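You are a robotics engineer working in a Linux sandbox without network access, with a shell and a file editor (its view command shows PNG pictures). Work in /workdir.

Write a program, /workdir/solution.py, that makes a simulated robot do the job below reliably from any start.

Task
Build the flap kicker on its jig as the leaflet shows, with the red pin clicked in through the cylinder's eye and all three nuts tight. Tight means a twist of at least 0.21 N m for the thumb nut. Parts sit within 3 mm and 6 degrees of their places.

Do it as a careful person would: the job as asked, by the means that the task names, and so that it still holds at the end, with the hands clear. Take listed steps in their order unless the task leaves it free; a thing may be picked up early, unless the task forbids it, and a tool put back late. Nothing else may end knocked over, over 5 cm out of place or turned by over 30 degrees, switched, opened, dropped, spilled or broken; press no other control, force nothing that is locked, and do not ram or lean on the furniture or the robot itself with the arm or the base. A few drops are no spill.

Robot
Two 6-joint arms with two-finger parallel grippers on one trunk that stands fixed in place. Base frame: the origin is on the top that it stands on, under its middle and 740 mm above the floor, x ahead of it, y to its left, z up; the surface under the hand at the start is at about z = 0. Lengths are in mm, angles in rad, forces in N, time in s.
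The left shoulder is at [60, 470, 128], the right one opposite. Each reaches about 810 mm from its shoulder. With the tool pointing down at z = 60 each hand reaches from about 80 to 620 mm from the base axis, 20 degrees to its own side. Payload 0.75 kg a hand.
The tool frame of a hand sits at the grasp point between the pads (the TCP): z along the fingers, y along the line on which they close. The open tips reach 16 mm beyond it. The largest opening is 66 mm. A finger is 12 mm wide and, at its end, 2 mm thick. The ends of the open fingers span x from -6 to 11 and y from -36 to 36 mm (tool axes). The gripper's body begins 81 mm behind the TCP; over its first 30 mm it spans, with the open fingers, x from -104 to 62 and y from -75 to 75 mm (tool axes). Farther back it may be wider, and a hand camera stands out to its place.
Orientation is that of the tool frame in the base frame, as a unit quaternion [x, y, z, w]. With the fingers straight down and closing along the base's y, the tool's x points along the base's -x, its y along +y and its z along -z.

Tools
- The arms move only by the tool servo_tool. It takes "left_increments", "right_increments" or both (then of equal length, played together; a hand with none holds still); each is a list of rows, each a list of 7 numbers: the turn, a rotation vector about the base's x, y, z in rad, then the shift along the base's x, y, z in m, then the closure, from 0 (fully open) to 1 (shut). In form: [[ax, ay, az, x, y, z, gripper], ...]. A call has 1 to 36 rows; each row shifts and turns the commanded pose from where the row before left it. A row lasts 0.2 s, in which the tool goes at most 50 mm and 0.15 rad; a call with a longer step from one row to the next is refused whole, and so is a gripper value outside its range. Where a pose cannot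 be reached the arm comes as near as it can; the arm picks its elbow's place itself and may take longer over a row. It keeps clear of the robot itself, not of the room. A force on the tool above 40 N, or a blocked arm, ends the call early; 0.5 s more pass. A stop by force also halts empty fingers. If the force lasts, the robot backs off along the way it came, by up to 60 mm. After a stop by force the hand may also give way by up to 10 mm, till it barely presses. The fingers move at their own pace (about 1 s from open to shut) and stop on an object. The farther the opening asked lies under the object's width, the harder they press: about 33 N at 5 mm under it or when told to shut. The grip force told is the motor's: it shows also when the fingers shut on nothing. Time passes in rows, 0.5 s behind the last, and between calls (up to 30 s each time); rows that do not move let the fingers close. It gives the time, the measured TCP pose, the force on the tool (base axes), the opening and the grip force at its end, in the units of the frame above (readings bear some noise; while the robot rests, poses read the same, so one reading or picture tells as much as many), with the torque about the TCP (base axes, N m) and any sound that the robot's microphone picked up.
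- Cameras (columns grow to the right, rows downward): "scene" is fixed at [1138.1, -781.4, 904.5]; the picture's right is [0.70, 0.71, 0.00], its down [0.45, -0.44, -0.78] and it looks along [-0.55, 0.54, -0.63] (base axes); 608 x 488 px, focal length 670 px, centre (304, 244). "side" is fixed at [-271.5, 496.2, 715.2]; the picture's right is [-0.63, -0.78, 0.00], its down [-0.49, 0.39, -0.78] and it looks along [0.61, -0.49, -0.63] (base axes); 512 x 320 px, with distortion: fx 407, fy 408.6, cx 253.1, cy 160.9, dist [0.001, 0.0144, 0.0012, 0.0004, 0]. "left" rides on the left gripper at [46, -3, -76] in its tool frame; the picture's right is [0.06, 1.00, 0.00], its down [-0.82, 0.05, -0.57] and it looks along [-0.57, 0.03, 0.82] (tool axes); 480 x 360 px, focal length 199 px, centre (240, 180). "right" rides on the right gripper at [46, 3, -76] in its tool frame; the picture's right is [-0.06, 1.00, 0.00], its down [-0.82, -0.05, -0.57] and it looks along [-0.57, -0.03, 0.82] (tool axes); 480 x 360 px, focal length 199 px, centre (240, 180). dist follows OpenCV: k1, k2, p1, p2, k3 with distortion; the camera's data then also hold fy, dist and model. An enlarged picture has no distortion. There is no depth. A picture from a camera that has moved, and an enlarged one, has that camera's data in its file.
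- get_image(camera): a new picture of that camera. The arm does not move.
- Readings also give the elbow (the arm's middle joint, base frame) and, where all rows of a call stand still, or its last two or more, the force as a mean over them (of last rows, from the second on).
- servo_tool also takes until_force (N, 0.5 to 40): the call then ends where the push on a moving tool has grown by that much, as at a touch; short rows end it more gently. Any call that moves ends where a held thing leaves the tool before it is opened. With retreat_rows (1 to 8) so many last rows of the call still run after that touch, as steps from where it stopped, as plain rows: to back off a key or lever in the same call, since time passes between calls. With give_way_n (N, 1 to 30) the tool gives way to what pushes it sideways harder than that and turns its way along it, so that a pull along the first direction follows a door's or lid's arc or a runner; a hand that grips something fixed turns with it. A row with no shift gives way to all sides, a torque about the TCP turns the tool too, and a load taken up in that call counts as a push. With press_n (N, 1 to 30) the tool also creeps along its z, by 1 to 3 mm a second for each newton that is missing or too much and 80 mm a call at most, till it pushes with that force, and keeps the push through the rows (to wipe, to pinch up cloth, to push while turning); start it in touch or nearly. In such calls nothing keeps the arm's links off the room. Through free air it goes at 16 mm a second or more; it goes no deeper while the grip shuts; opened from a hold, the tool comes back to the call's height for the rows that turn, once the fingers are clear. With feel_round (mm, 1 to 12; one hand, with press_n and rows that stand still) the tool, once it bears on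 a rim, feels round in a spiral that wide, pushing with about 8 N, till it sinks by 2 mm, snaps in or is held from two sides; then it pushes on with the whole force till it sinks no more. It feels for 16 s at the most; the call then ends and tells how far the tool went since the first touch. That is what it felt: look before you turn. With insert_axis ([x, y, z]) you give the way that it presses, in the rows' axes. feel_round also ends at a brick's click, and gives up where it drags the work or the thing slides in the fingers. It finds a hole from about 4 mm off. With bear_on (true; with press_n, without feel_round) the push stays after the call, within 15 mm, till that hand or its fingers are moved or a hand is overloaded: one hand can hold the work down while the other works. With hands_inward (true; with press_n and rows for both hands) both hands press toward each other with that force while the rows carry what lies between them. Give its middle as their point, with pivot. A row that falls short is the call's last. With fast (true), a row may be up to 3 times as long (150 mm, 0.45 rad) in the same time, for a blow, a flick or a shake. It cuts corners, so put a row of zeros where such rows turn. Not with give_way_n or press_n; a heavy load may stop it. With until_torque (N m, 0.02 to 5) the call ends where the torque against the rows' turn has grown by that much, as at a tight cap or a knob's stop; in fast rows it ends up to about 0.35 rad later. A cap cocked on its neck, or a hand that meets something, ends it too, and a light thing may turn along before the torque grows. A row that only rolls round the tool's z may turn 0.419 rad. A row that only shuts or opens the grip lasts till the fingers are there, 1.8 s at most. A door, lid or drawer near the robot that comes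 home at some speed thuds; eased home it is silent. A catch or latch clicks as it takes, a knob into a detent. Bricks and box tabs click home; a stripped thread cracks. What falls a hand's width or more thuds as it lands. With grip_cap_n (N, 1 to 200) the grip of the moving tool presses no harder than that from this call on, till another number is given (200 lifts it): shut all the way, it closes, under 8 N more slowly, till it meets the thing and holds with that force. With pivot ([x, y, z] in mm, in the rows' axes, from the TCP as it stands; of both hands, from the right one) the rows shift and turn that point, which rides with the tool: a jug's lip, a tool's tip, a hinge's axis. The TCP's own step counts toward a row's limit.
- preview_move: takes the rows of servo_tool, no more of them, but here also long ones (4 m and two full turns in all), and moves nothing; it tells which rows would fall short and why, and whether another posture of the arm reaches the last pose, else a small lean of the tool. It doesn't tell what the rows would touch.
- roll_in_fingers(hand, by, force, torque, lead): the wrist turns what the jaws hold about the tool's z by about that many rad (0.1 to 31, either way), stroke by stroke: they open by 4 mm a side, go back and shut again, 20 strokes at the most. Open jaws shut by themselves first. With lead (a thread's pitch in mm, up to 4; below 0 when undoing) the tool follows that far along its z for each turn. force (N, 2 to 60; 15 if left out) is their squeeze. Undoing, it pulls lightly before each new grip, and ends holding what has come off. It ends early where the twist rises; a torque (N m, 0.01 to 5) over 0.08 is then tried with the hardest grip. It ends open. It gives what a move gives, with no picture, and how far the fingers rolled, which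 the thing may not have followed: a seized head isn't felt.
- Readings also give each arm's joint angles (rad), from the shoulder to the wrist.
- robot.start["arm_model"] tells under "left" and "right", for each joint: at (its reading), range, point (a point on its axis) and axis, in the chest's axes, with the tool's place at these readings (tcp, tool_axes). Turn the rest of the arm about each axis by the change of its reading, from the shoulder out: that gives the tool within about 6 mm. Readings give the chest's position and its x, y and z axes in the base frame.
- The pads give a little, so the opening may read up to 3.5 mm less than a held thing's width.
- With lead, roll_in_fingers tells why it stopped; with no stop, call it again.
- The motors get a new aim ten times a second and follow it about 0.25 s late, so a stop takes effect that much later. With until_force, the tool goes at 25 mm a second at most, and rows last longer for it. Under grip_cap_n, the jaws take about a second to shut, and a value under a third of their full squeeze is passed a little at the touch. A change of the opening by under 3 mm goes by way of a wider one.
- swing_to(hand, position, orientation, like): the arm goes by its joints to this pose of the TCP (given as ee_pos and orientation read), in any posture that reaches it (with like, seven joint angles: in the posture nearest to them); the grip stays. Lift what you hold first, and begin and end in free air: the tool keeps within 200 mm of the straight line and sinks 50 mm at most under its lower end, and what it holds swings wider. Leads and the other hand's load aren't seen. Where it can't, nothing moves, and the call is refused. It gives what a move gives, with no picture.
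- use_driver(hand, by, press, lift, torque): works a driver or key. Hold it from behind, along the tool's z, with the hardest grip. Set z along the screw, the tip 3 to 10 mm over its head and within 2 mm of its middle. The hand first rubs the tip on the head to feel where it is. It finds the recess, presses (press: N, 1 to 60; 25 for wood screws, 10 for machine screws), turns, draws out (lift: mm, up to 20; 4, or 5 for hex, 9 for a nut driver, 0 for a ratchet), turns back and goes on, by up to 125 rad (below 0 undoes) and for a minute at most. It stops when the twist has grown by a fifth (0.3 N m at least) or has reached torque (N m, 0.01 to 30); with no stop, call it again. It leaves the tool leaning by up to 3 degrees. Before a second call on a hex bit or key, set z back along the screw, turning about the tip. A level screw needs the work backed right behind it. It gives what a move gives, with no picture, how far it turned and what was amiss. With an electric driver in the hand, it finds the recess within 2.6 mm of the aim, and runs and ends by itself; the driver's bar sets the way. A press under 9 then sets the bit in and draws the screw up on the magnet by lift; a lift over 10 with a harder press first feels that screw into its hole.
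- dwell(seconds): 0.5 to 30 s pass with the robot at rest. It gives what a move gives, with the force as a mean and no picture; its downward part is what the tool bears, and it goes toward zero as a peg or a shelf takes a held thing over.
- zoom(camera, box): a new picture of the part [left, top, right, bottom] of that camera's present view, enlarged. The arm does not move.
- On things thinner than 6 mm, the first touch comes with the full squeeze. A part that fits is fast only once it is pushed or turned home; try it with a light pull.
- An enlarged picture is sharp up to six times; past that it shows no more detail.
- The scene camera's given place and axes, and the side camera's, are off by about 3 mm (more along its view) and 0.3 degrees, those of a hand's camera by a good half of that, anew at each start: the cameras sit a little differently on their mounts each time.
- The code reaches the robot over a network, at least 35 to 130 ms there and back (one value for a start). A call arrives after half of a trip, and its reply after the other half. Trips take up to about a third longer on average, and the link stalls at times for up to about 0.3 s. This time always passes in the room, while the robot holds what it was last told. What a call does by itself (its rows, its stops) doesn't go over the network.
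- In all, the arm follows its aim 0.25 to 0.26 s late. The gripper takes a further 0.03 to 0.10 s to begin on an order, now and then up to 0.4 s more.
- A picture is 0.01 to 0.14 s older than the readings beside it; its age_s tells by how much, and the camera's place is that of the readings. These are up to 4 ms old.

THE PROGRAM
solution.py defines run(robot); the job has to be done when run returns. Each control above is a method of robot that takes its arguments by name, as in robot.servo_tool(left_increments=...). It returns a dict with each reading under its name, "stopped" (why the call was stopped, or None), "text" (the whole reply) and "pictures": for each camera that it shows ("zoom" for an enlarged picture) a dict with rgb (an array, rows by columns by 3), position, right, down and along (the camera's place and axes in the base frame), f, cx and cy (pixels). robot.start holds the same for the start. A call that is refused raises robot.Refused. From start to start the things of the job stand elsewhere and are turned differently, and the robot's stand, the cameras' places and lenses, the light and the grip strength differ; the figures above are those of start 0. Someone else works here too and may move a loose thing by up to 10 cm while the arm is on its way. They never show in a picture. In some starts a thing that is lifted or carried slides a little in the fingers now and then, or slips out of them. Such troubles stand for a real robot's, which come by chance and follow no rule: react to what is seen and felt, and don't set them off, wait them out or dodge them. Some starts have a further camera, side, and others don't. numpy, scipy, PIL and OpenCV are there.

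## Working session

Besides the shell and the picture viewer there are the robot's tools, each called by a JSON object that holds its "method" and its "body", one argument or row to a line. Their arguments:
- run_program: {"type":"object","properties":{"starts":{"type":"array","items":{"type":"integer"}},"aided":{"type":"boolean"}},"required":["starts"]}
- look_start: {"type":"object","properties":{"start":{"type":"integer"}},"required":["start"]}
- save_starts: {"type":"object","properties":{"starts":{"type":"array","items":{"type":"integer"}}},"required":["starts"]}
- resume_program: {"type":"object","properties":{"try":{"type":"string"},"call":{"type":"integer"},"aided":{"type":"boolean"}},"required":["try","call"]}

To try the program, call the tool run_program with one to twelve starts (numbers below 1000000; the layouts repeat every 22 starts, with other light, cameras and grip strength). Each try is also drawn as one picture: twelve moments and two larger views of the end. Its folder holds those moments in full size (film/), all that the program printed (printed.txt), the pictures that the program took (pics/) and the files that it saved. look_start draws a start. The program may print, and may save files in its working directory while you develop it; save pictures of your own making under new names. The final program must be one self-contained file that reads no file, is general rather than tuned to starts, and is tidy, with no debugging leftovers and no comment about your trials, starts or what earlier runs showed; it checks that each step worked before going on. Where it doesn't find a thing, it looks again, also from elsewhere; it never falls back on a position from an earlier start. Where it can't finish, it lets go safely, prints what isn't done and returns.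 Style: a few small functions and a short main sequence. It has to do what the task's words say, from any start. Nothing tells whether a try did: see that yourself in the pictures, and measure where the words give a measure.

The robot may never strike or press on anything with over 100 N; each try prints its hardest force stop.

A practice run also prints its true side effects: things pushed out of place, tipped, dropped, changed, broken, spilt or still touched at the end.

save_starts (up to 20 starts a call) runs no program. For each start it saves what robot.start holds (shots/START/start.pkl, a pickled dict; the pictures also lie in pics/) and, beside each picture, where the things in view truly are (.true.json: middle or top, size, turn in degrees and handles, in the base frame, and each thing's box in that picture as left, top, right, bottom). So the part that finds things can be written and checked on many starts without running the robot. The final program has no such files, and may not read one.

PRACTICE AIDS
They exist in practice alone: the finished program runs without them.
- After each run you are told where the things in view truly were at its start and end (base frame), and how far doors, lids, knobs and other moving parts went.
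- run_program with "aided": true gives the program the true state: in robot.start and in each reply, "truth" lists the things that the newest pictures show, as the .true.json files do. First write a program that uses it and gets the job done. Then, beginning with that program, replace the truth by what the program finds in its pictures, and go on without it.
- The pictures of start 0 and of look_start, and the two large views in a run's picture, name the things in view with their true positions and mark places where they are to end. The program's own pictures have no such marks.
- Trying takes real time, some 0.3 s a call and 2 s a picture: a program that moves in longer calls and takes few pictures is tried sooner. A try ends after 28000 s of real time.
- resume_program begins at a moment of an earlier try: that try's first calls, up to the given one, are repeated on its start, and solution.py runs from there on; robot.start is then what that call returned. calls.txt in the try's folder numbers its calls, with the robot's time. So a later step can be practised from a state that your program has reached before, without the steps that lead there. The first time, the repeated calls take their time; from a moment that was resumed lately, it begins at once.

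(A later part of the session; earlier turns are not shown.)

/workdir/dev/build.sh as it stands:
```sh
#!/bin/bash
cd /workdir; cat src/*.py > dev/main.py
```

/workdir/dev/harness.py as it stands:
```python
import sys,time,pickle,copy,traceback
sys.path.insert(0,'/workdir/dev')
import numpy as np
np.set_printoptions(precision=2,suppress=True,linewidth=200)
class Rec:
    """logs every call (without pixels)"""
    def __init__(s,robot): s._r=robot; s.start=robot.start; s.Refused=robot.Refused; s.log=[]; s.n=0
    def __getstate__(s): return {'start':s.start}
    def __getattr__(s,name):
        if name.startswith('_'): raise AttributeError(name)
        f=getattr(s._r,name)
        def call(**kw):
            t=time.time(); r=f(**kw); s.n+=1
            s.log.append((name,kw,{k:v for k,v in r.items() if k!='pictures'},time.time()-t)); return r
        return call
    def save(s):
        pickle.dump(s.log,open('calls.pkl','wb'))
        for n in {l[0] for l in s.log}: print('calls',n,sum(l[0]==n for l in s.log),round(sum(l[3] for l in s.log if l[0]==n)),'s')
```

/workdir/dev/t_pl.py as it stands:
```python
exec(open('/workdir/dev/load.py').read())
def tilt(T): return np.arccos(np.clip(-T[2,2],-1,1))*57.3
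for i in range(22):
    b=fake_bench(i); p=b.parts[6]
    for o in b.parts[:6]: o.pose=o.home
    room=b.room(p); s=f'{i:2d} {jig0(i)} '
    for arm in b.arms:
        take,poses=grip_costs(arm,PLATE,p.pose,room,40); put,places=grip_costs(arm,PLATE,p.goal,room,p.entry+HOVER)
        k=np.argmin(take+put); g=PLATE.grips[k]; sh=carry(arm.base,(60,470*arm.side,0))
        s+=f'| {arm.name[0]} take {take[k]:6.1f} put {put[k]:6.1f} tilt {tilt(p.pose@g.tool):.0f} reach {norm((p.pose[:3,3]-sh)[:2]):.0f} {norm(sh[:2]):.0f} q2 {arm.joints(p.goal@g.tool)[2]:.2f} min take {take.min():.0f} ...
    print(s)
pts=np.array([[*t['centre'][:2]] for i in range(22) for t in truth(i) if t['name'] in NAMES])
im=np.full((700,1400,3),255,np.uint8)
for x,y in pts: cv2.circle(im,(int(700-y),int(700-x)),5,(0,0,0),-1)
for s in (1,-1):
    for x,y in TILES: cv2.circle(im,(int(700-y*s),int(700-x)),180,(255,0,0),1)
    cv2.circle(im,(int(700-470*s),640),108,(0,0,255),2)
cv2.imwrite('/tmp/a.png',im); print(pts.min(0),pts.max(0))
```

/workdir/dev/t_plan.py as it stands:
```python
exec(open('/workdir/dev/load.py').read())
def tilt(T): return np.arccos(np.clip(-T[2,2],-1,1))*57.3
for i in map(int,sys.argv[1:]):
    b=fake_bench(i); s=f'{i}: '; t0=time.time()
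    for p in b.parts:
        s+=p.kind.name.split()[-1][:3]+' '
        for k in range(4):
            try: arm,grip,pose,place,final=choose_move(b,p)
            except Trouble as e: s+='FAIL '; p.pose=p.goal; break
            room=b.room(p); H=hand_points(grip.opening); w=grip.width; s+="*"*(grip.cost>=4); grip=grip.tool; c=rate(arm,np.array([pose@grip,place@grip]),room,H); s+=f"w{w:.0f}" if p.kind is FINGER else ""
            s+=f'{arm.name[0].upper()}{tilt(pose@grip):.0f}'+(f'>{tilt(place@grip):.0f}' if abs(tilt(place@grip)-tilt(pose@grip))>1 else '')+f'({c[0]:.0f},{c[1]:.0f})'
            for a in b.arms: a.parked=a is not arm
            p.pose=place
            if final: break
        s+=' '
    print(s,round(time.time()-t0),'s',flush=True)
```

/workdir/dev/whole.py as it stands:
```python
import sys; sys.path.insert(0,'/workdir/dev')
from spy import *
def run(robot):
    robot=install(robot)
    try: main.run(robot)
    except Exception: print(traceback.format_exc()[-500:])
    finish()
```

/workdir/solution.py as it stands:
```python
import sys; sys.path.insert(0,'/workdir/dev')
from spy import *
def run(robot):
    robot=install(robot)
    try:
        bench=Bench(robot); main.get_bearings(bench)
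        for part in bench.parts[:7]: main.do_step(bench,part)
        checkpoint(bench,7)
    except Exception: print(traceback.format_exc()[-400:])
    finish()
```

```bash
cd /workdir; cat dev/spy.py dev/res.sh dev/lg.sh dev/sum.sh dev/t_spot2.py; diff <(cat dev/old/src_034/*.py) <(cat src/*.py)
```

```text
"""dev instrumentation: detailed log into log.txt, overlays into v/, checkpoints into ck/"""
import sys,os; sys.path.insert(0,'/workdir/dev')
from harness import *
import main
from main import *
S=type('S',(),{})()
def L(*a): print(f'[{S.robot.n} t{S.t:.0f}]',*a,file=S.f,flush=True)
def vec(T): v=to_vector(T); return f'rot {(v[:3]/DEGREE).round(2)} xyz {v[3:].round(2)}'
def overlay(p,shape,T,blockers):
    im=np.clip(p.rgb,0,255).astype(np.uint8).copy()
    e=shape.seen_from(carry(inv(T),p.place[:3,3])); P=carry(T,e[:,:3]); P=P[p.shows(P,blockers)]
    for u in p.project(P)[0]: cv2.circle(im,(int((u[0]-.5)*16),int((u[1]-.5)*16)),9,(255,255,0),-1,cv2.LINE_AA,4)
    return im
def wrap(obj,name,after=None,before=None):
    f=getattr(obj,name)
    def g(*a,**k):
        if before: before(*a,**k)
        r=f(*a,**k)
        if after: after(r,*a,**k)
        return r
    setattr(obj,name,g)
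def install(robot,base=0):
    robot=Rec(robot); robot.n=base; S.robot=robot; S.t=0; S.f=open('log.txt','w'); S.pics=[]; S.looks=[]
    def a_look(r,p,shape,T,spread,about,others,*a,**k):
        who=sys._getframe(2).f_code.co_name; arm=p.arm; S.k=getattr(S,'k',0)+1
        L(who,f'found {r[1]:.2f}',vec(inv(about)@r[0]@inv(T)@about))
        cv2.imwrite(f'v{robot.n:04d}_{who}{"2" if S.looks and S.looks[-1]["n"]==robot.n else ""}.jpg',overlay(p,shape,r[0],[(p.gripper,p.tool),*others])[...,::-1],[1,92])
        keep(p,who,T=T,out=r,about=about,spread=spread)
    def keep(p,who,**k):
        arm=p.arm; S.looks.append(dict(n=robot.n,who=who,rgb=np.clip(p.rgb,0,255).round().astype(np.uint8),q=p.q,arm=arm.name,opening=arm.opening,f=p.f,centre=p.centre,place=p.place,tool=p.tool,part=getattr(S,'part',None),**k))
    wrap(main,'refine',a_look)
    wrap(main,'find_around',lambda r,*a:L('FIND',None if r[1] is None else (round(float(r[0]),2),r[1][:3,3].round(),r[1][2,:3].round(2))))
    def a_snap(p,*a):
        if sys._getframe(2).f_code.co_name=='find_around':
            keep(p,'find'); cv2.imwrite(f'v{robot.n:04d}_find.jpg',np.clip(p.rgb,0,255).astype(np.uint8)[...,::-1])
    wrap(main,'snap',a_snap)
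    def a_search(r,view,shape,*a):
        if sys._getframe(2).f_code.co_name in('find_around','<listcomp>') and r[0]>0.7: L('  guess %.2f'%r[0],r[1][:3,3].round(),r[1][2,:3].round(1))
    wrap(main,'guesses_in',lambda r,*a:L('  guesses',[round(float(s),2) for s,T in r]))
    wrap(main,'see_seated',lambda r,b,a,p:L('SEATED',p.fitted,None if p.pose is None else round((p.pose-p.home)[2,3],1)))
    wrap(main,'twist',lambda r,arm,*a,**k:sys._getframe(2).f_code.co_name=='tighten_nut' and L('  TW',arm.reply[arm.name+'_ft_torque'][2],arm.opening))
    def a_read(r,arm,reply):
        S.t=reply['t']
        extra={k:v for k,v in reply.items() if not k.startswith(('left_','right_','chest','pictures','text','truth','arm_model','stops so far')) and k!='t' and v is not None and 'joints allow' not in k}
        if extra: L('reply',extra)
    wrap(Arm,'read',a_read)
    def a_glide(r,arm,tool,*a,**k): L(' ',sys._getframe(2).f_code.co_name,'glide miss',arm.miss(tool).round(1),'z',round(arm.tool()[2,3],1),'F',np.round(arm.reply[arm.name+'_contact_force']))
    wrap(Arm,'glide',a_glide)
    wrap(Arm,'wiggle',lambda r,arm: L('  WIGGLE',arm.miss(arm.tool(arm.wanted)).round(1)))
    wrap(Arm,'grip',lambda r,arm,o,move=True: move and L('  grip',o,'->',arm.opening,arm.reply[arm.name+'_grasp_force']))
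    def tilt(T): return round(np.arccos(np.clip(-T[2,2],-1,1))/DEGREE)
    wrap(main,'choose_move',lambda m,b,p: L('MOVE',p.kind.name,m.arm.name,'w',m.grip.width,'tilt',tilt(m.pose@m.grip.tool),tilt(m.place@m.grip.tool),m.pose[:3,3].round(),m.place[:3,3].round(),m.final))
    def b_fit(bench,part):
        S.part=bench.parts.index(part); checkpoint(bench,S.part)
    wrap(main,'do_step',before=b_fit)
    ti=Trouble.__init__
    def init(s,*a): ti(s,*a); L('TROUBLE',*a)
    Trouble.__init__=init
    return robot
def checkpoint(bench,k):
    rs=[a.robot for a in bench.arms]
    for a in bench.arms: a.robot=None; a.reply={k:v for k,v in a.reply.items() if k!='pictures'}
    pickle.dump(dict(arms=bench.arms,scenery=bench.scenery,parts=[(p.pose,p.fitted,p.fastened) for p in bench.parts],n=S.robot.n,start={'pictures':{h:{k:v for k,v in d.items() if k!='rgb'} for h,d in S.robot.start['pictures'].items()}}),open(f'ck{k}.pkl','wb'))
    for a,r in zip(bench.arms,rs): a.robot=r
    L('CHECKPOINT',k)
def restore(robot,path):
    d=pickle.load(open(path,'rb')); b=Bench.__new__(Bench); b.arms,b.scenery,b.parts=d['arms'],d['scenery'],leaflet_steps()
    for p,(T,f,*r) in zip(b.parts,d['parts']): p.pose,p.fitted,p.fastened=T,f,p.fastened or (r or [f])[0]
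    b.scenery=[(REST if len(sh.solids)==3 and not len(sh.edges) else sh,T) for sh,T in b.scenery]
    if robot is not None:
        robot.n=d['n']; robot.start=dict(robot.start,**d['start'])
    for a in b.arms: a.robot=robot; a.took=None; a.shunned=[]; a.sounds=getattr(a,'sounds','')
    return b
def finish():
    pickle.dump(S.robot.log,open('calls.pkl','wb')); pickle.dump(S.looks,open('looks.pkl','wb')); print('calls',S.robot.n,'t',S.t)
#!/bin/bash
# res.sh run k to : solution.py resumes at checkpoint k
cd /workdir; dev/build.sh; sed "s/RUN/$1/; s/ckK/ck$2/; s/FROM/$2/; s/TO/$3/" dev/resume.py > solution.py; grep "CHECKPOINT $2\$" runs/$1/log.txt
#!/bin/bash
# lg.sh run from to
awk -v a=$2 -v b=$3 '{n=substr($1,2)+0; if(n>=a&&n<=b)print}' /workdir/runs/$1/log.txt | cut -c1-${4:-150} | sed 's/glide miss//; s/  */ /g; s/\[ /[/g' | grep -v "settle \["
#!/bin/bash
# sum.sh run from to
/workdir/dev/lg.sh $1 ${2:-0} ${3:-9999} 200 | grep "DROP\|TRUE\|MOVE\|PRINT\|FIND None\|SEATED" | sed 's/array(//g; s/)//g; s/\. / /g; s/\.\]/]/g; s/\.,/,/g; s/ t[0-9]*\]/]/; s/; looking again//; s/PRINT //; s/MOVE //; s/ w [0-9.]*//' | grep -v "slipped out" | cut -c1-${4:-110}
exec(open('/workdir/dev/load.py').read())
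import glob
runs=[r.split('/')[-1] for a in sys.argv[1:] for r in sorted(glob.glob('/workdir/runs/'+a))]
for run in runs:
    i=int(run.split('start')[1]); b,P=survey_of(run); t0=time.time(); v=table_view(b,P); f=fake_bench(i%22); spot_scenery(b,v); s=''
    for kinds in ([CYLINDER], [FINGER], [PIN], [BUSH, ROLLER, NUT, SLEEVE]): spot_parts(b,v,kinds)
    for p in b.parts:
        if p.pose is None: s+=f' {p.kind.name}:None'; continue
        d=[norm(carry(p.pose,p.kind.middle)[:2]-carry(q.pose,q.kind.middle)[:2]) for q in f.parts if q.kind is p.kind and q.pose is not None]
        if not d or min(d)>(25 if p.kind is PIN else 12): s+=f' {p.kind.name}:{(p.pose[:2,3]+jig0(i)).round()}'
    print(i,s,round(time.time()-t0),end=' | ',flush=True)
733c733,734
<             score = self.agreement(directions, carry(T, edges[:, :3])) + 0.5 * self.agreement(colours, carry(T, spots))
---
>             colour = self.agreement(colours, carry(T, spots))
>             score = self.agreement(directions, carry(T, edges[:, :3])) + 0.5 * colour - 0.4 * (colour < 0.35)
968a970
>     It counts as seen with at least this score in a view from above, and this share of its edges in a close look.
975,976c977,979
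<     def __init__(self, name, shape, least_score, grips, rests, stages=(), twin=shift(), lathed=False, flips=False):
<         self.name, self.shape, self.least_score, self.twin, self.lathed = name, shape, least_score, twin, lathed
---
>     def __init__(self, name, shape, least, grips, rests, stages=(), twin=shift(), lathed=False, flips=False):
>         self.name, self.shape, self.twin, self.lathed = name, shape, twin, lathed
>         self.least_score, self.least_found = least
1010,1011c1013,1016
< PLATE = Kind("top plate", plate_shape(), 1.0, grips_on((0, 0, 4.5), 57, (90, 270)), [UPRIGHT])
< CYLINDER = Kind("cylinder", cylinder_shape(), 0.85, grips_on((96, 0, 14), 26, (0, 180), (-70, -15, -8, 0, 8, 15, 70)),
---
> PLATE = Kind("top plate", plate_shape(), (1.0, 0.7),
>              grips_on((1.6, 0, 1.5), 59, (90, 270)) + grips_on((1.2, 0, 4.5), 58, (90, 270), cost=14), [UPRIGHT])
> CYLINDER = Kind("cylinder", cylinder_shape(), (0.85, 0.5),
>                 grips_on((96, 0, 14), 26, (0, 180), (-70, -15, -8, 0, 8, 15, 70)),
1013c1018
< BUSH = Kind("bush", bush_shape(), 0.95, round_grips(34, 22, 40),
---
> BUSH = Kind("bush", bush_shape(), (0.95, 0.65), round_grips(34, 22, 40),
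1015c1020
< FINGER = Kind("flap finger", finger_shape(), 1.0,
---
> FINGER = Kind("flap finger", finger_shape(), (1.0, 0.65),
1019c1024
< PIN = Kind("pin", pin_shape(), 0.75, grips_on((0, 0, 10), 18) + grips_on((0, 0, -20), 8, cost=12),
---
> PIN = Kind("pin", pin_shape(), (0.75, 0.55), grips_on((0, 0, 10), 18) + grips_on((0, 0, -20), 8, cost=12),
1021c1026
< ROLLER = Kind("roller", tube_shape(18, 6.5, 25, "dark"), 1.0, round_grips(36, 13, 25),
---
> ROLLER = Kind("roller", tube_shape(18, 6.5, 25, "dark"), (1.0, 0.55), round_grips(36, 13, 25),
1023c1028
< NUT = Kind("nut", nut_shape(), 1.0, round_grips(29.4, 10.5, 17),
---
> NUT = Kind("nut", nut_shape(), (1.0, 0.55), round_grips(29.4, 10.5, 17),
1025c1030
< SLEEVE = Kind("sleeve", tube_shape(9.5, 4.5, 26, "grey"), 0.97, round_grips(19, 14, 26),
---
> SLEEVE = Kind("sleeve", tube_shape(9.5, 4.5, 26, "grey"), (0.97, 0.55), round_grips(19, 14, 26),
1033a1039
>     Within leeway of its goal it is so well guided that it may be let go.
1036,1037c1042,1043
<     def __init__(self, kind, place, height, entry, travel=0):
<         self.kind, self.entry, self.travel = kind, entry, travel
---
>     def __init__(self, kind, place, height, entry, travel=0, leeway=3):
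>         self.kind, self.entry, self.travel, self.leeway = kind, entry, travel, leeway
1054,1055c1060,1061
<             Part(PLATE, shift(), UPPER_TOP - 8, STUD_TOP - UPPER_TOP + 8),
<             Part(PIN, PIN_HOLE, UPPER_TOP, 26, travel=20),
---
>             Part(PLATE, shift(), UPPER_TOP - 8, STUD_TOP - UPPER_TOP + 8, leeway=8),
>             Part(PIN, PIN_HOLE, UPPER_TOP, 26, travel=20, leeway=6),
1063,1064c1069,1070
< LEVELS = (0, 10.5, REST_TOP, LOWER_TOP - 2, UPPER_TOP)  # the heights of the surfaces that a part may land on
< TILES = [(80, 290), (120, 110), (310, 120), (500, 140), (500, 420), (290, 420)]
---
> LEVELS = (0, 10.5, REST_TOP, LOWER_TOP - 2, 46, UPPER_TOP, STUD_TOP)  # the heights at which a part may land
> TILES = [(80, 290), (120, 110), (310, 120), (500, 140), (500, 400), (290, 390), (410, 570), (220, 570)]
1081a1088,1091
>     def clashes(self, part, pose):
>         """Whether a part at this pose would reach deep into something else."""
>         return any(shape.contains(carry(inv(T) @ pose, part.kind.skin), -4.5).any() for shape, T in self.things(part))
> 
1229c1239
<     The fit also starts from two poses aside in each of the directions named by tries.
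---
>     The fit also starts from two poses aside in each of the directions named by tries, and goes on so while that helps.
1231,1234c1241,1251
<     steps = [np.zeros(6)] + [sign * np.diag(spread)[k] for k in tries for sign in (1, -1)]
<     fits = [fit(shape, about @ to_pose(step) @ inv(about) @ T, picture, spread, (3, 2.5, 2, 1.2, 0.7, 0.5),
<                 [(picture.gripper, picture.tool), *others], about)[:2] for step in steps]
<     return fits[np.argmax([found - 0.02 * step.any() for (_, found), step in zip(fits, steps)])]
---
>     steps, best = [np.zeros(6)] + [sign * np.diag(spread)[k] for k in tries for sign in (1, -1)], (T, -1)
>     for _ in range(5):
>         fits = [fit(shape, about @ to_pose(step) @ inv(about) @ best[0], picture, spread, (3, 2.5, 2, 1.2, 0.7, 0.5),
>                     [(picture.gripper, picture.tool), *others], about)[:2] for step in steps]
>         which = np.argmax([found - 0.02 * step.any() for (_, found), step in zip(fits, steps)])
>         if fits[which][1] < best[1] + 0.03:
>             break
>         best = fits[which]
>         if which == 0:
>             break
>     return best
1246c1263
<     if found < 0.65:
---
>     if found < kind.least_found + 0.15:
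1254c1271
< def see_held(arm, part, held):
---
> def see_held(arm, part, held, others=()):
1256,1260c1273,1278
<     tool, shape = arm.tool(), part.kind.shape
<     picture, about = snap_part(arm, part.kind, tool @ held), tool @ shift(*PAD)
<     pose, found = refine(picture, shape, tool @ held, (0.015, 0.07, 0.015, 2, 0.3, 2), about, [], (1, 3, 5))
<     if found < 0.65:
<         slid, more = refine(picture, shape, pose, (0.05, 0.2, 0.05, 6, 0.5, 6), about, [], (1, 3, 5))
---
>     tool, kind = arm.tool(), part.kind
>     picture, about = snap_part(arm, kind, tool @ held), tool @ shift(*PAD)
>     roll = 0.1 if kind is CYLINDER else 0.015  # its round barrel can roll between the pads
>     pose, found = refine(picture, kind.shape, tool @ held, (roll, 0.07, 0.015, 2, 0.5, 2), about, others, (0, 1, 3, 5))
>     if found < kind.least_found + 0.15:
>         slid, more = refine(picture, kind.shape, pose, (3 * roll, 0.2, 0.05, 6, 1, 6), about, others, (1, 3, 5))
1262,1263c1280,1281
<     if found < 0.4:
<         raise Trouble(f"the {part.kind.name} is not in the fingers as it should be")
---
>     if found < kind.least_found - 0.15:
>         raise Trouble(f"the {kind.name} is not in the fingers as it should be")
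1284,1285c1302,1303
<     part.fitted = found > 0.45 and abs(carry(seen - place, kind.skin) / (3.5, 3.5, 6)).max() < 1
<     part.pose = place if part.fitted else seen if found > 0.55 else None
---
>     part.fitted = found > kind.least_found and abs(carry(seen - place, kind.skin) / (3.5, 3.5, 6)).max() < 1
>     part.pose = place if part.fitted else seen if found > kind.least_found + 0.05 else None
1302,1304c1320,1322
<     heights = Room([thing for thing in bench.things(part) if thing[0] in (JIG, REST, PLATE.shape)]).heights(view.xy)
<     supports = cv2.dilate(heights, np.ones((int(kind.radius / view.cell) | 1,) * 2))
<     free = (norm(view.xy - xy, axis=-1) < reach) & (bench.room(part).heights(view.xy) <= heights)
---
>     flats = Room([thing for thing in bench.things(part) if thing[0] in (JIG, REST, PLATE.shape)])
>     supports = cv2.dilate(flats.heights(view.xy), np.ones((int(kind.radius / view.cell) | 1,) * 2))
>     floors = np.where(norm(view.xy - xy, axis=-1) < reach, bench.room(part).heights(view.xy), np.inf)
1306c1324
<         allowed = free & ((abs(heights - level) < 3) | (abs(supports - level) < 3))
---
>         allowed = (floors < level + 3) & (level < supports + 3)
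1329c1347
<             if found > 0.55 and found + 0.4 * score > merit:
---
>             if found > kind.least_found and found + 0.4 * score > merit and not bench.clashes(part, T):
1375c1393
<     if found < 0.5:
---
>     if found < part.kind.least_found:
1438a1457,1464
> def hangs(bench, arm, part, held, seat):
>     """Whether a long part has tipped in the fingers, so that one end of it has not gone in."""
>     if part.kind.lathed:
>         return False
>     rise = arm.tool() @ see_held(arm, part, held, bench.things(part)) - seat @ held
>     return carry(rise, part.kind.skin)[:, Z].max() > part.entry - 5
> 
> 
1451c1477
<         if lower(arm, seat, part.entry + 1) < (6 if kind is PIN else 3):
---
>         if lower(arm, seat, part.entry + 1) < part.leeway and not hangs(bench, arm, part, held, seat):
```

```bash
cd /workdir; export OMP_NUM_THREADS=1; (python dev/t_plan.py 0 1 2 3 4 5 6 7 8 9 10 > /tmp/p1.txt 2>&1 &) ; python dev/t_plan.py 11 12 13 14 15 16 17 18 19 20 21 > /tmp/p2.txt 2>&1; sleep 5; cat /tmp/p1.txt /tmp/p2.txt; python dev/t_pl.py
```

```text
0: bus R10(0,1) sle R5(1,3) sle R0(0,1) rol R0(0,2) fin w8R0(0,2) cyl R0(0,1) pla L5(2,1) pin L28>55(0,1) nut L20(0,1) nut L10(0,1) nut L35(0,3)  4 s
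1: bus R0(0,1) sle R5(0,1) sle R5(0,1) rol R5(1,2) fin w8R0(0,2) cyl R0(0,0) pla L10(2,1) pin L43>40(0,1) nut L25(1,1) nut R0(1,1) nut L5(0,0)R0(0,1)  5 s
2: bus R10(1,1) sle R0(0,3) sle R15(0,2) rol R0(1,2) fin w8R5(0,2) cyl R0(1,0) pla L5(2,1) pin L28>55(2,1) nut L10(0,1) nut L10(0,1) nut L35(0,3)  3 s
3: bus L5(0,1) sle L0(0,2) sle R0(0,1) rol R5(0,2) fin w8L0(0,3) cyl R13(0,1) pla L0(6,2) pin L43>40(0,1) nut L0(0,1) nut L0(1,1) nut L15(0,1)  4 s
4: bus L5(0,1) sle R5(0,1) sle R10(0,2) rol R0(0,2) fin w8R5(0,2) cyl R0(1,0) pla L5(2,1) pin L3(0,1)L43>40(1,1) nut L0(0,1) nut L15(3,1) nut R30(1,1)  6 s
5: bus R0(0,1) sle R5(1,1) sle R5(0,1) rol R0(0,2) fin w8R5(1,2) cyl R0(0,0) pla L25(7,2) pin L33>50(1,1) nut L0(0,1) nut R5(0,1) nut L15(1,0)R5(1,1)  5 s
6: bus L0(1,1) sle L0(0,2) sle R0(0,2) rol R5(0,2) fin w8R0(1,2) cyl R13(0,1) pla L0(7,2) pin L43>40(0,1) nut L0(0,1) nut L10(0,1) nut L15(0,1)  4 s
7: bus R10(1,1) sle R5(0,1) sle R0(0,1) rol R0(1,2) fin w8R0(0,2) cyl R0(0,0) pla L5(2,1) pin L33>50(1,1) nut L0(1,1) nut L10(1,1) nut L35(0,3)  4 s
8: bus R10(1,1) sle R5(1,2) sle R0(0,1) rol R10(0,2) fin w8R0(0,2) cyl R0(0,0) pla L0(7,2) pin L33>50(1,1) nut L0(0,1) nut L15(0,2) nut L35(1,3)  4 s
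9: bus L5(0,1) sle R15(0,2) sle R5(0,1) rol R5(0,2) fin w8R0(0,2) cyl R0(0,0) pla L5(2,1) pin L33>50(0,1) nut L0(0,1) nut L10(0,1) nut R30(2,1)  4 s
10: bus R35(1,3) sle L5(1,2) sle R0(0,1) rol R10(1,2) fin w8R0(0,2) cyl R8(0,1) pla L0(6,2) pin L43>40(0,1) nut L5(0,1) nut L25(0,1) nut L15(0,1)  4 s
11: bus R35(1,3) sle R25(0,3) sle R0(0,2) rol R0(0,2) fin w8R15(1,2) cyl L8(1,2) pla L5(2,1) pin R28>55(1,1) nut L15(3,1) nut L0(0,1) nut L15(0,1)  4 s
12: bus R35(1,3) sle R25(0,3) sle R0(0,2) rol R0(0,2) fin w8L0(0,3) cyl R8(0,1) pla L5(3,1) pin L43>40(1,1) nut L5(0,1) nut L0(0,1) nut L15(0,1)  3 s
13: bus R10(0,1) sle R5(0,1) sle R0(2,1) rol R5(0,2) fin w43L25(3,1)w8R0(0,2) cyl R0(3,0) pla L5(2,1) pin R23>60(1,1) nut L20(1,1) nut L10(0,1) nut R25(3,1)  4 s
14: bus R10(0,1) sle R0(0,1) sle R0(0,1) rol R0(0,2) fin w8R20(1,3) cyl R9(0,1) pla L5(2,1) pin *L27>60(2,1) nut L0(0,1) nut L10(0,1) nut L35(0,3)  6 s
15: bus R10(0,1) sle R5(1,1) sle R10(0,2) rol R0(0,2) fin w8R0(1,2) cyl R0(0,0) pla L5(2,1) pin L43>40(1,1) nut L0(0,1) nut L10(0,1) nut R5(0,1)  3 s
16: bus R0(0,1) sle R0(1,1) sle R0(0,1) rol R5(0,2) fin w8R0(0,2) cyl R0(0,1) pla L10(6,1) pin L43>40(1,1) nut L0(1,1) nut L20(0,1) nut L5(0,0)R0(0,1)  5 s
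17: bus R10(0,1) sle R10(1,2) sle R5(0,1) rol R0(0,2) fin w8R5(0,2) cyl R0(0,1) pla L5(2,1) pin L43>40(1,1) nut L20(1,1) nut R0(0,1) nut L35(0,3)  4 s
18: bus R0(0,1) sle R0(0,1) sle R0(0,1) rol R0(0,2) fin w8R5(0,2) cyl R0(0,0) pla R20(7,1) pin L43>40(2,0) nut L10(0,1) nut L35(0,2) nut L5(0,0)R0(0,1)  6 s
19: bus R35(1,3) sle R25(0,3) sle R0(0,1) rol R0(0,2) fin w8R0(1,2) cyl R8(0,1) pla L5(2,1) pin L23>60(1,1) nut L0(0,1) nut L10(0,1) nut L15(1,1)  3 s
20: bus R0(0,1) sle R10(0,2) sle R5(1,1) rol R5(0,2) fin w8R5(0,3) cyl R0(0,0) pla L25(7,2) pin L33>50(2,1) nut L15(2,1) nut L35(0,2) nut L0(0,0)R0(0,1)  5 s
21: bus R10(0,1) sle R5(0,1) sle R5(0,1) rol R0(0,2) fin w8R0(0,2) cyl *R5(6,1) pla L5(2,1) pin L33>50(1,1) nut L5(0,1) nut L15(0,2) nut L35(0,3)  5 s
 0 [255 -50] | r take 10000.0 put    0.8 tilt 0 reach 679 463 q2 1.47 min take 10000| l take    2.5 put    1.0 tilt 5 reach 381 555 q2 0.99 min take 2
 1 [ 205 -100] | r take 10000.0 put    0.8 tilt 0 reach 638 397 q2 1.78 min take 10000| l take    2.6 put    1.3 tilt 10 reach 424 588 q2 0.86 min take 2
 2 [255 -50] | r take 10000.0 put    0.8 tilt 0 reach 699 463 q2 1.47 min take 10000| l take    2.5 put    1.0 tilt 5 reach 351 555 q2 0.99 min take 2
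 3 [255  50] | r take 10000.0 put    2.5 tilt 5 reach 787 555 q2 0.99 min take 10000| l take    6.4 put    2.3 tilt 0 reach 396 463 q2 1.47 min take 5
 4 [255 -50] | r take 10000.0 put    0.8 tilt 0 reach 724 463 q2 1.47 min take 10000| l take    2.4 put    1.0 tilt 5 reach 389 555 q2 0.99 min take 2
 5 [ 205 -100] | r take 10000.0 put    0.8 tilt 0 reach 629 397 q2 1.78 min take 1017| l take    7.6 put    2.9 tilt 25 reach 448 588 q2 1.31 min take 5
 6 [255  50] | r take 10000.0 put    2.5 tilt 5 reach 735 555 q2 0.99 min take 10000| l take    6.8 put    1.9 tilt 0 reach 290 463 q2 1.50 min take 7
 7 [255 -50] | r take 10000.0 put    0.8 tilt 0 reach 678 463 q2 1.47 min take 10000| l take    2.5 put    1.0 tilt 5 reach 368 555 q2 0.99 min take 2
 8 [255 -50] | r take 10000.0 put    0.8 tilt 0 reach 643 463 q2 1.47 min take 17| l take    6.7 put    2.3 tilt 0 reach 375 555 q2 0.88 min take 6
 9 [255 -50] | r take 10000.0 put    0.8 tilt 0 reach 702 463 q2 1.47 min take 10000| l take    2.5 put    1.0 tilt 5 reach 434 555 q2 0.99 min take 2
10 [255  50] | r take 10000.0 put    2.5 tilt 5 reach 733 555 q2 0.99 min take 10000| l take    6.5 put    2.3 tilt 0 reach 288 463 q2 1.47 min take 6
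11 [255  50] | r take 10000.0 put    2.5 tilt 5 reach 804 555 q2 0.99 min take 10000| l take    2.5 put    0.9 tilt 5 reach 331 463 q2 1.56 min take 2
12 [255  50] | r take 10000.0 put    2.5 tilt 5 reach 780 555 q2 0.99 min take 10000| l take    2.6 put    0.9 tilt 5 reach 290 463 q2 1.56 min take 2
13 [255 -50] | r take 10000.0 put    0.8 tilt 0 reach 686 463 q2 1.47 min take 10000| l take    2.5 put    1.0 tilt 5 reach 365 555 q2 0.99 min take 2
14 [255 -50] | r take 10000.0 put    0.8 tilt 0 reach 696 463 q2 1.47 min take 10000| l take    2.5 put    1.0 tilt 5 reach 425 555 q2 0.99 min take 2
15 [255 -50] | r take 10000.0 put    0.8 tilt 0 reach 718 463 q2 1.47 min take 10000| l take    2.4 put    1.0 tilt 5 reach 454 555 q2 0.99 min take 2
16 [ 205 -100] | r take 10000.0 put    0.8 tilt 0 reach 619 397 q2 1.78 min take 10000| l take    6.6 put    1.3 tilt 10 reach 435 588 q2 0.86 min take 5
17 [255 -50] | r take 10000.0 put    0.8 tilt 0 reach 690 463 q2 1.47 min take 10000| l take    2.5 put    1.0 tilt 5 reach 420 555 q2 0.99 min take 2
18 [ 255 -150] | r take    7.9 put    1.4 tilt 20 reach 600 375 q2 1.62 min take 7| l take    7.6 put    3.2 tilt 25 reach 460 650 q2 0.83 min take 2
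19 [255  50] | r take 10000.0 put    2.5 tilt 5 reach 814 555 q2 0.99 min take 10000| l take    2.5 put    0.9 tilt 5 reach 297 463 q2 1.56 min take 2
20 [ 255 -150] | r take 10000.0 put    0.8 tilt 0 reach 589 375 q2 1.88 min take 10000| l take    7.7 put    3.2 tilt 25 reach 458 650 q2 0.83 min take 2
21 [255 -50] | r take 10000.0 put    0.8 tilt 0 reach 687 463 q2 1.47 min take 10000| l take    2.5 put    1.0 tilt 5 reach 407 555 q2 0.99 min take 2
[   9. -559.] [621. 563.]
```

```bash
cd /workdir; dev/build.sh; cp dev/whole.py solution.py
```

```text
(no output)
```

{"method": "run_program", "body": {
  "starts": [108,130,106,71,74,69]
}}

```text
start 108: the program ran to its end; ended at 1297 s after 712 calls; force stops 0; side effects: none; picture: runs/037_start108/film.png
truly, at the start (base frame, mm): spacer sleeve middle [176.0, -559.0, 13.0], turned 33.0 degrees; spacer sleeve middle [204.0, -175.0, 13.0], turned -12.0 degrees; pivot bush middle [397.0, -406.0, 20.0], turned 105.0 degrees; flap finger middle [349.0, -531.0, 13.0], turned 69.0 degrees; nose roller middle [258.0, -427.0, 12.0], turned -37.0 degrees; air cylinder middle [499.0, -518.0, 18.0], turned -11.0 degrees; cheek plate middle [296.0, 99.0, 22.0], turned -16.0 degrees; lock pin middle [148.0, 279.0, 7.0], turned 116.0 degrees; thumb nut middle [544.0, 133.0, 9.0], turned -87.0 degrees; thumb nut middle [350.0, 323.0, 9.0], turned -125.0 degrees; thumb nut middle [518.0, 299.0, 9.0], turned 56.0 degrees; pin block middle [250.0, 235.0, 17.0], turned -90.0 degrees; leaflet middle [642.0, -144.0, 133.0], turned -82.0 degrees
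truly, at the end (base frame, mm): spacer sleeve middle [287.0, -74.0, 43.0], turned 124.0 degrees; spacer sleeve middle [266.0, -178.0, 43.0], turned -132.0 degrees; pivot bush middle [307.0, -28.0, 43.0], turned 150.0 degrees; flap finger middle [256.0, -235.0, 43.0], turned -71.0 degrees; nose roller middle [301.0, -276.0, 42.0], turned -6.0 degrees; air cylinder middle [337.0, -156.0, 47.0], turned -28.0 degrees; cheek plate middle [282.0, -150.0, 60.0], turned -90.0 degrees; lock pin middle [268.0, -120.0, 49.0], turned -36.0 degrees; thumb nut middle [265.0, -178.0, 72.0], turned -150.0 degrees; thumb nut middle [287.0, -74.0, 72.0], turned 165.0 degrees; thumb nut middle [300.0, -276.0, 72.0], turned -102.0 degrees; pin block middle [250.0, 235.0, 17.0], turned -90.0 degrees; plywood rest middle [297.0, 101.0, 9.0], turned -106.0 degrees
the left arm was stopped: out of reach; looking again
the cylinder is not where it was; looking again
The flap kicker is built.
calls 712 t 1296.5

start 130: the program ran to its end; ended at 984 s after 594 calls; force stops 0; side effects: none; picture: runs/037_start130/film.png
truly, at the start (base frame, mm): spacer sleeve middle [176.0, -559.0, 13.0], turned 33.0 degrees; spacer sleeve middle [204.0, -175.0, 13.0], turned -12.0 degrees; pivot bush middle [397.0, -406.0, 20.0], turned 105.0 degrees; flap finger middle [349.0, -531.0, 13.0], turned 69.0 degrees; nose roller middle [258.0, -427.0, 12.0], turned -37.0 degrees; air cylinder middle [499.0, -518.0, 18.0], turned -11.0 degrees; cheek plate middle [296.0, 99.0, 22.0], turned -16.0 degrees; lock pin middle [148.0, 279.0, 7.0], turned 116.0 degrees; thumb nut middle [544.0, 133.0, 9.0], turned -87.0 degrees; thumb nut middle [350.0, 323.0, 9.0], turned -125.0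 degrees; thumb nut middle [518.0, 299.0, 9.0], turned 56.0 degrees; plywood rest middle [297.0, 101.0, 9.0], turned -106.0 degrees; pin block middle [250.0, 235.0, 17.0], turned -90.0 degrees; leaflet middle [642.0, -144.0, 133.0], turned -82.0 degrees
truly, at the end (base frame, mm): spacer sleeve middle [288.0, -73.0, 43.0], turned 124.0 degrees; spacer sleeve middle [265.0, -178.0, 43.0], turned -131.0 degrees; pivot bush middle [307.0, -28.0, 43.0], turned 150.0 degrees; flap finger middle [255.0, -235.0, 43.0], turned -71.0 degrees; nose roller middle [301.0, -276.0, 42.0], turned -7.0 degrees; air cylinder middle [337.0, -156.0, 47.0], turned -28.0 degrees; cheek plate middle [282.0, -150.0, 60.0], turned -90.0 degrees; lock pin middle [268.0, -120.0, 49.0], turned -37.0 degrees; thumb nut middle [300.0, -276.0, 72.0], turned 22.0 degrees; thumb nut middle [287.0, -74.0, 72.0], turned 143.0 degrees; thumb nut middle [265.0, -178.0, 72.0], turned 42.0 degrees; pin block middle [250.0, 235.0, 17.0], turned -90.0 degrees; plywood rest middle [297.0, 101.0, 9.0], turned -106.0 degrees
The flap kicker is built.
calls 594 t 984.2

start 106: the program ran to its end; ended at 928 s after 580 calls; force stops 0; side effects: none; picture: runs/037_start106/film.png
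truly, at the start (base frame, mm): spacer sleeve middle [127.0, -133.0, 13.0], turned -154.0 degrees; spacer sleeve middle [482.0, -482.0, 13.0], turned 9.0 degrees; pivot bush middle [193.0, -304.0, 20.0], turned -26.0 degrees; flap finger middle [259.0, -491.0, 13.0], turned -37.0 degrees; nose roller middle [455.0, -391.0, 12.0], turned -36.0 degrees; air cylinder middle [361.0, -422.0, 18.0], turned -80.0 degrees; cheek plate middle [302.0, 106.0, 22.0], turned 2.0 degrees; lock pin middle [429.0, 310.0, 7.0], turned -160.0 degrees; thumb nut middle [366.0, 323.0, 9.0], turned -2.0 degrees; thumb nut middle [545.0, 268.0, 9.0], turned 176.0 degrees; thumb nut middle [364.0, 202.0, 9.0], turned -95.0 degrees; plywood rest middle [302.0, 109.0, 9.0], turned -88.0 degrees; pin block middle [250.0, 235.0, 17.0], turned -90.0 degrees; leaflet middle [629.0, -202.0, 133.0], turned -88.0 degrees
truly, at the end (base frame, mm): spacer sleeve middle [265.0, -178.0, 43.0], turned -168.0 degrees; pivot bush middle [308.0, -28.0, 43.0], turned 18.0 degrees; flap finger middle [255.0, -236.0, 43.0], turned -71.0 degrees; nose roller middle [301.0, -276.0, 42.0], turned -51.0 degrees; air cylinder middle [337.0, -157.0, 47.0], turned -28.0 degrees; cheek plate middle [282.0, -150.0, 60.0], turned -90.0 degrees; lock pin middle [268.0, -120.0, 49.0], turned 38.0 degrees; thumb nut middle [300.0, -276.0, 72.0], turned -139.0 degrees; thumb nut middle [265.0, -178.0, 72.0], turned -21.0 degrees; thumb nut middle [287.0, -74.0, 72.0], turned -96.0 degrees; pin block middle [250.0, 235.0, 17.0], turned -90.0 degrees; plywood rest middle [302.0, 109.0, 9.0], turned -88.0 degrees
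the cylinder is not where it was; looking again
The flap kicker is built.
calls 580 t 928.4

start 71: the program ran to its end; ended at 920 s after 582 calls; force stops 0; side effects: none; picture: runs/037_start71/film.png
truly, at the start (base frame, mm): spacer sleeve middle [163.0, -28.0, 13.0], turned -103.0 degrees; spacer sleeve middle [223.0, -444.0, 13.0], turned 44.0 degrees; pivot bush middle [272.0, -320.0, 20.0], turned 36.0 degrees; flap finger middle [454.0, -426.0, 13.0], turned 147.0 degrees; nose roller middle [91.0, -213.0, 12.0], turned -50.0 degrees; air cylinder middle [427.0, -253.0, 18.0], turned 48.0 degrees; cheek plate middle [316.0, 130.0, 22.0], turned 4.0 degrees; lock pin middle [55.0, 122.0, 7.0], turned 126.0 degrees; thumb nut middle [341.0, 277.0, 9.0], turned -163.0 degrees; thumb nut middle [460.0, -94.0, 9.0], turned 157.0 degrees; thumb nut middle [145.0, 361.0, 9.0], turned 84.0 degrees; plywood rest middle [315.0, 133.0, 9.0], turned -86.0 degrees; pin block middle [200.0, 285.0, 17.0], turned -90.0 degrees; leaflet middle [623.0, -173.0, 133.0], turned -91.0 degrees
truly, at the end (base frame, mm): spacer sleeve middle [215.0, -128.0, 43.0], turned -44.0 degrees; spacer sleeve middle [237.0, -24.0, 43.0], turned 108.0 degrees; pivot bush middle [258.0, 22.0, 43.0], turned 36.0 degrees; flap finger middle [206.0, -185.0, 43.0], turned -71.0 degrees; nose roller middle [251.0, -226.0, 42.0], turned -18.0 degrees; air cylinder middle [286.0, -106.0, 47.0], turned -28.0 degrees; cheek plate middle [232.0, -101.0, 60.0], turned -90.0 degrees; lock pin middle [218.0, -70.0, 49.0], turned -63.0 degrees; thumb nut middle [215.0, -128.0, 72.0], turned 60.0 degrees; thumb nut middle [237.0, -24.0, 72.0], turned 126.0 degrees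; thumb nut middle [250.0, -226.0, 72.0], turned 128.0 degrees; pin block middle [200.0, 285.0, 17.0], turned -90.0 degrees; plywood rest middle [315.0, 133.0, 9.0], turned -86.0 degrees
the roller is not where it was; looking again
The flap kicker is built.
calls 582 t 920.4

start 74: the program ran to its end; ended at 979 s after 581 calls; force stops 0; side effects: none; picture: runs/037_start74/film.png
truly, at the start (base frame, mm): spacer sleeve middle [448.0, -152.0, 13.0], turned -164.0 degrees; spacer sleeve middle [372.0, -276.0, 13.0], turned -113.0 degrees; pivot bush middle [272.0, -431.0, 20.0], turned 23.0 degrees; flap finger middle [458.0, -338.0, 13.0], turned -102.0 degrees; nose roller middle [71.0, -320.0, 12.0], turned -155.0 degrees; air cylinder middle [190.0, -119.0, 18.0], turned 111.0 degrees; cheek plate middle [239.0, 170.0, 22.0], turned 18.0 degrees; lock pin middle [496.0, 90.0, 7.0], turned -146.0 degrees; thumb nut middle [466.0, 271.0, 9.0], turned -170.0 degrees; thumb nut middle [149.0, 343.0, 9.0], turned -109.0 degrees; thumb nut middle [619.0, 254.0, 9.0], turned -95.0 degrees; plywood rest middle [238.0, 173.0, 9.0], turned -72.0 degrees; pin block middle [250.0, 335.0, 17.0], turned -90.0 degrees; leaflet middle [670.0, -95.0, 133.0], turned -88.0 degrees
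truly, at the end (base frame, mm): spacer sleeve middle [265.0, -78.0, 43.0], turned -105.0 degrees; spacer sleeve middle [288.0, 27.0, 43.0], turned -83.0 degrees; pivot bush middle [307.0, 72.0, 43.0], turned 82.0 degrees; flap finger middle [256.0, -135.0, 43.0], turned -71.0 degrees; nose roller middle [300.0, -176.0, 42.0], turned 176.0 degrees; air cylinder middle [337.0, -56.0, 47.0], turned -28.0 degrees; cheek plate middle [282.0, -50.0, 60.0], turned -90.0 degrees; lock pin middle [268.0, -20.0, 49.0], turned -12.0 degrees; thumb nut middle [300.0, -176.0, 72.0], turned -122.0 degrees; thumb nut middle [287.0, 26.0, 72.0], turned -146.0 degrees; thumb nut middle [265.0, -78.0, 72.0], turned -178.0 degrees; pin block middle [250.0, 335.0, 17.0], turned -90.0 degrees; plywood rest middle [238.0, 173.0, 9.0], turned -72.0 degrees
The flap kicker is built.
calls 581 t 978.7

start 69: the program ran to its end; ended at 900 s after 556 calls; force stops 0; side effects: none; picture: runs/037_start69/film.png
truly, at the start (base frame, mm): spacer sleeve middle [146.0, 21.0, 13.0], turned -172.0 degrees; spacer sleeve middle [58.0, -276.0, 13.0], turned 93.0 degrees; pivot bush middle [181.0, -73.0, 20.0], turned 18.0 degrees; flap finger middle [142.0, 105.0, 13.0], turned -104.0 degrees; nose roller middle [181.0, -288.0, 12.0], turned -143.0 degrees; air cylinder middle [373.0, -212.0, 18.0], turned -90.0 degrees; cheek plate middle [386.0, 273.0, 22.0], turned 0.0 degrees; lock pin middle [319.0, 444.0, 7.0], turned 152.0 degrees; thumb nut middle [107.0, 189.0, 9.0], turned -151.0 degrees; thumb nut middle [206.0, 178.0, 9.0], turned -29.0 degrees; thumb nut middle [483.0, 142.0, 9.0], turned 161.0 degrees; plywood rest middle [386.0, 276.0, 9.0], turned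 -90.0 degrees; pin block middle [250.0, 435.0, 17.0], turned -90.0 degrees; leaflet middle [651.0, -22.0, 133.0], turned -83.0 degrees
truly, at the end (base frame, mm): spacer sleeve middle [288.0, 126.0, 43.0], turned -171.0 degrees; spacer sleeve middle [265.0, 22.0, 43.0], turned 61.0 degrees; pivot bush middle [308.0, 172.0, 43.0], turned -13.0 degrees; flap finger middle [256.0, -36.0, 43.0], turned -70.0 degrees; nose roller middle [301.0, -76.0, 42.0], turned -143.0 degrees; air cylinder middle [337.0, 44.0, 47.0], turned -28.0 degrees; cheek plate middle [282.0, 50.0, 60.0], turned -90.0 degrees; lock pin middle [268.0, 80.0, 49.0], turned 69.0 degrees; thumb nut middle [287.0, 126.0, 72.0], turned -157.0 degrees; thumb nut middle [265.0, 22.0, 72.0], turned -3.0 degrees; thumb nut middle [300.0, -76.0, 72.0], turned 107.0 degrees; pin block middle [250.0, 435.0, 17.0], turned -90.0 degrees; plywood rest middle [386.0, 276.0, 9.0], turned -90.0 degrees
The flap kicker is built.
calls 556 t 900.2
```

```bash
cd /workdir; for s in 108 130 106 71 74 69; do echo == $s; grep -n "TROUBLE\|WIGGLE" runs/037_start$s/log.txt | cut -c1-120; done; dev/sum.sh 037_start108
```

```text
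== 108
4:[60 t123] TROUBLE the left arm was stopped: out of reach
184:[231 t371] TROUBLE the cylinder is not where it was
456:[490 t937] TROUBLE the right arm was stopped: stopped in row 13 (right hand): the torque grew by the amount asked; t
514:[581 t1091] TROUBLE the right arm was stopped: stopped in row 13 (right hand): the torque grew by the amount asked; 
587:[689 t1266] TROUBLE the right arm was stopped: stopped in row 14 (right hand): the torque grew by the amount asked; 
== 130
90:[152 t257]   WIGGLE [-1.  -0.7 -1.2]
138:[202 t335]   WIGGLE [-0.1  0.1  5.2]
169:[236 t394]   WIGGLE [-0.3  1.1 -1. ]
172:[239 t400]   WIGGLE [-0.   1.2 -2.5]
176:[243 t408]   WIGGLE [0.3 0.6 3.2]
271:[362 t600] TROUBLE the right arm was stopped: stopped in row 14 (right hand): the torque grew by the amount asked; t
308:[405 t663]   WIGGLE [ 0.1  1.2 -0.6]
336:[460 t765] TROUBLE the right arm was stopped: stopped in row 12 (right hand): the torque grew by the amount asked; t
409:[569 t952] TROUBLE the right arm was stopped: stopped in row 14 (right hand): the torque grew by the amount asked; t
== 106
126:[181 t274] TROUBLE the cylinder is not where it was
176:[233 t364]   WIGGLE [-0.2 -0.2  3.7]
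271:[354 t564] TROUBLE the right arm was stopped: stopped in row 13 (right hand): the torque grew by the amount asked; t
333:[450 t726] TROUBLE the right arm was stopped: stopped in row 13 (right hand): the torque grew by the amount asked; t
404:[556 t899] TROUBLE the right arm was stopped: stopped in row 13 (right hand): the torque grew by the amount asked; t
== 71
76:[135 t223] TROUBLE the roller is not where it was
146:[209 t328]   WIGGLE [ 1.8 -2.6 -1.6]
267:[352 t546] TROUBLE the right arm was stopped: stopped in row 14 (right hand): the torque grew by the amount asked; t
304:[395 t608]   WIGGLE [ 0.3 -1.   0.8]
332:[450 t711] TROUBLE the right arm was stopped: stopped in row 13 (right hand): the torque grew by the amount asked; t
407:[560 t892] TROUBLE the right arm was stopped: stopped in row 13 (right hand): the torque grew by the amount asked; t
== 74
90:[152 t256]   WIGGLE [-0.6 -1.  -2.1]
114:[176 t292]   WIGGLE [-1.2 -1.7 -2.1]
257:[344 t573] TROUBLE the left arm was stopped: stopped in row 15 (left hand): the held thing left the tool; the comman
294:[385 t635]   WIGGLE [-0.4 -0.9 -2. ]
322:[440 t742] TROUBLE the right arm was stopped: stopped in row 12 (right hand): the torque grew by the amount asked; t
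365:[493 t822]   WIGGLE [2.4 2.  4. ]
400:[556 t944] TROUBLE the right arm was stopped: stopped in row 14 (right hand): the torque grew by the amount asked; t
== 69
135:[200 t322]   WIGGLE [-1.4  0.8  2.7]
138:[203 t329]   WIGGLE [-0.8  0.7  4.9]
147:[212 t341]   WIGGLE [ 2.4 -1.5  0.3]
175:[241 t385]   WIGGLE [-0.4  1.4 -1.1]
272:[355 t570] TROUBLE the left arm was stopped: stopped in row 12 (left hand): the torque grew by the amount asked; the
331:[443 t715] TROUBLE the left arm was stopped: stopped in row 15 (left hand): the torque grew by the amount asked; the
391:[534 t870] TROUBLE the right arm was stopped: stopped in row 13 (right hand): the torque grew by the amount asked; t
[59] bush right tilt 0 0 [143 -255 0] [52 122 23] True
[65] FIND None
[69] FIND None
[78] FIND None
[80] FIND None
[82] FIND None
[84] FIND None
[86] FIND None
[88] FIND None
[92] FIND None
[94] FIND None
[100] FIND None
[102] FIND None
[108] bush right tilt 0 0 [143 -256 1] [52 122 23] True
[127] SEATED True 0.0
[127] sleeve right tilt 10 10 [-76 -408 0] [32 76 30] True
[153] SEATED True 0.0
[153] sleeve right tilt 5 5 [-51 -26 0] [10 -28 30] True
[179] SEATED True 0.0
[179] roller right tilt 5 5 [6 -276 0] [45 -126 30] True
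[205] SEATED True 0.0
[205] flap finger right tilt 5 5 [69 -371 0] [27 -76 30] True
[228] SEATED True 0.0
[228] cylinder right tilt 0 0 [172 -354 0] [13 30 29] True
[243] FIND None
[253] FIND None
[255] FIND None
[257] FIND None
[269] FIND None
[274] FIND None
[286] FIND None
[291] FIND None
[303] FIND None
[315] FIND None
[317] FIND None
[320] FIND None
[322] FIND None
[324] FIND None
[326] FIND None
[326] cylinder right tilt 5 5 [214 -415 -0] [13 30 29] True
[350] SEATED True 0.0
[350] top plate left tilt 25 25 [32 223 18] [0 0 56] True
[376] SEATED True 0.0
[376] pin left tilt 38 45 [-98 434 9] [13 30 84] True
[398] SEATED True 20.0
[419] SEATED True 2.4
[419] nut left tilt 10 10 [93 474 0] [32 76 72] True
[440] SEATED True 7.1
[510] SEATED True 0.0
[510] nut left tilt 35 35 [288 283 0] [10 -28 72] True
[531] SEATED True 7.2
[603] SEATED True 0.0
[603] nut left tilt 0 0 [261 448 0] [-98 147 0] False
[620] nut right tilt 0 0 [-98 147 0] [45 -126 72] True
[641] SEATED True 6.6
[710] SEATED True 0.0
```

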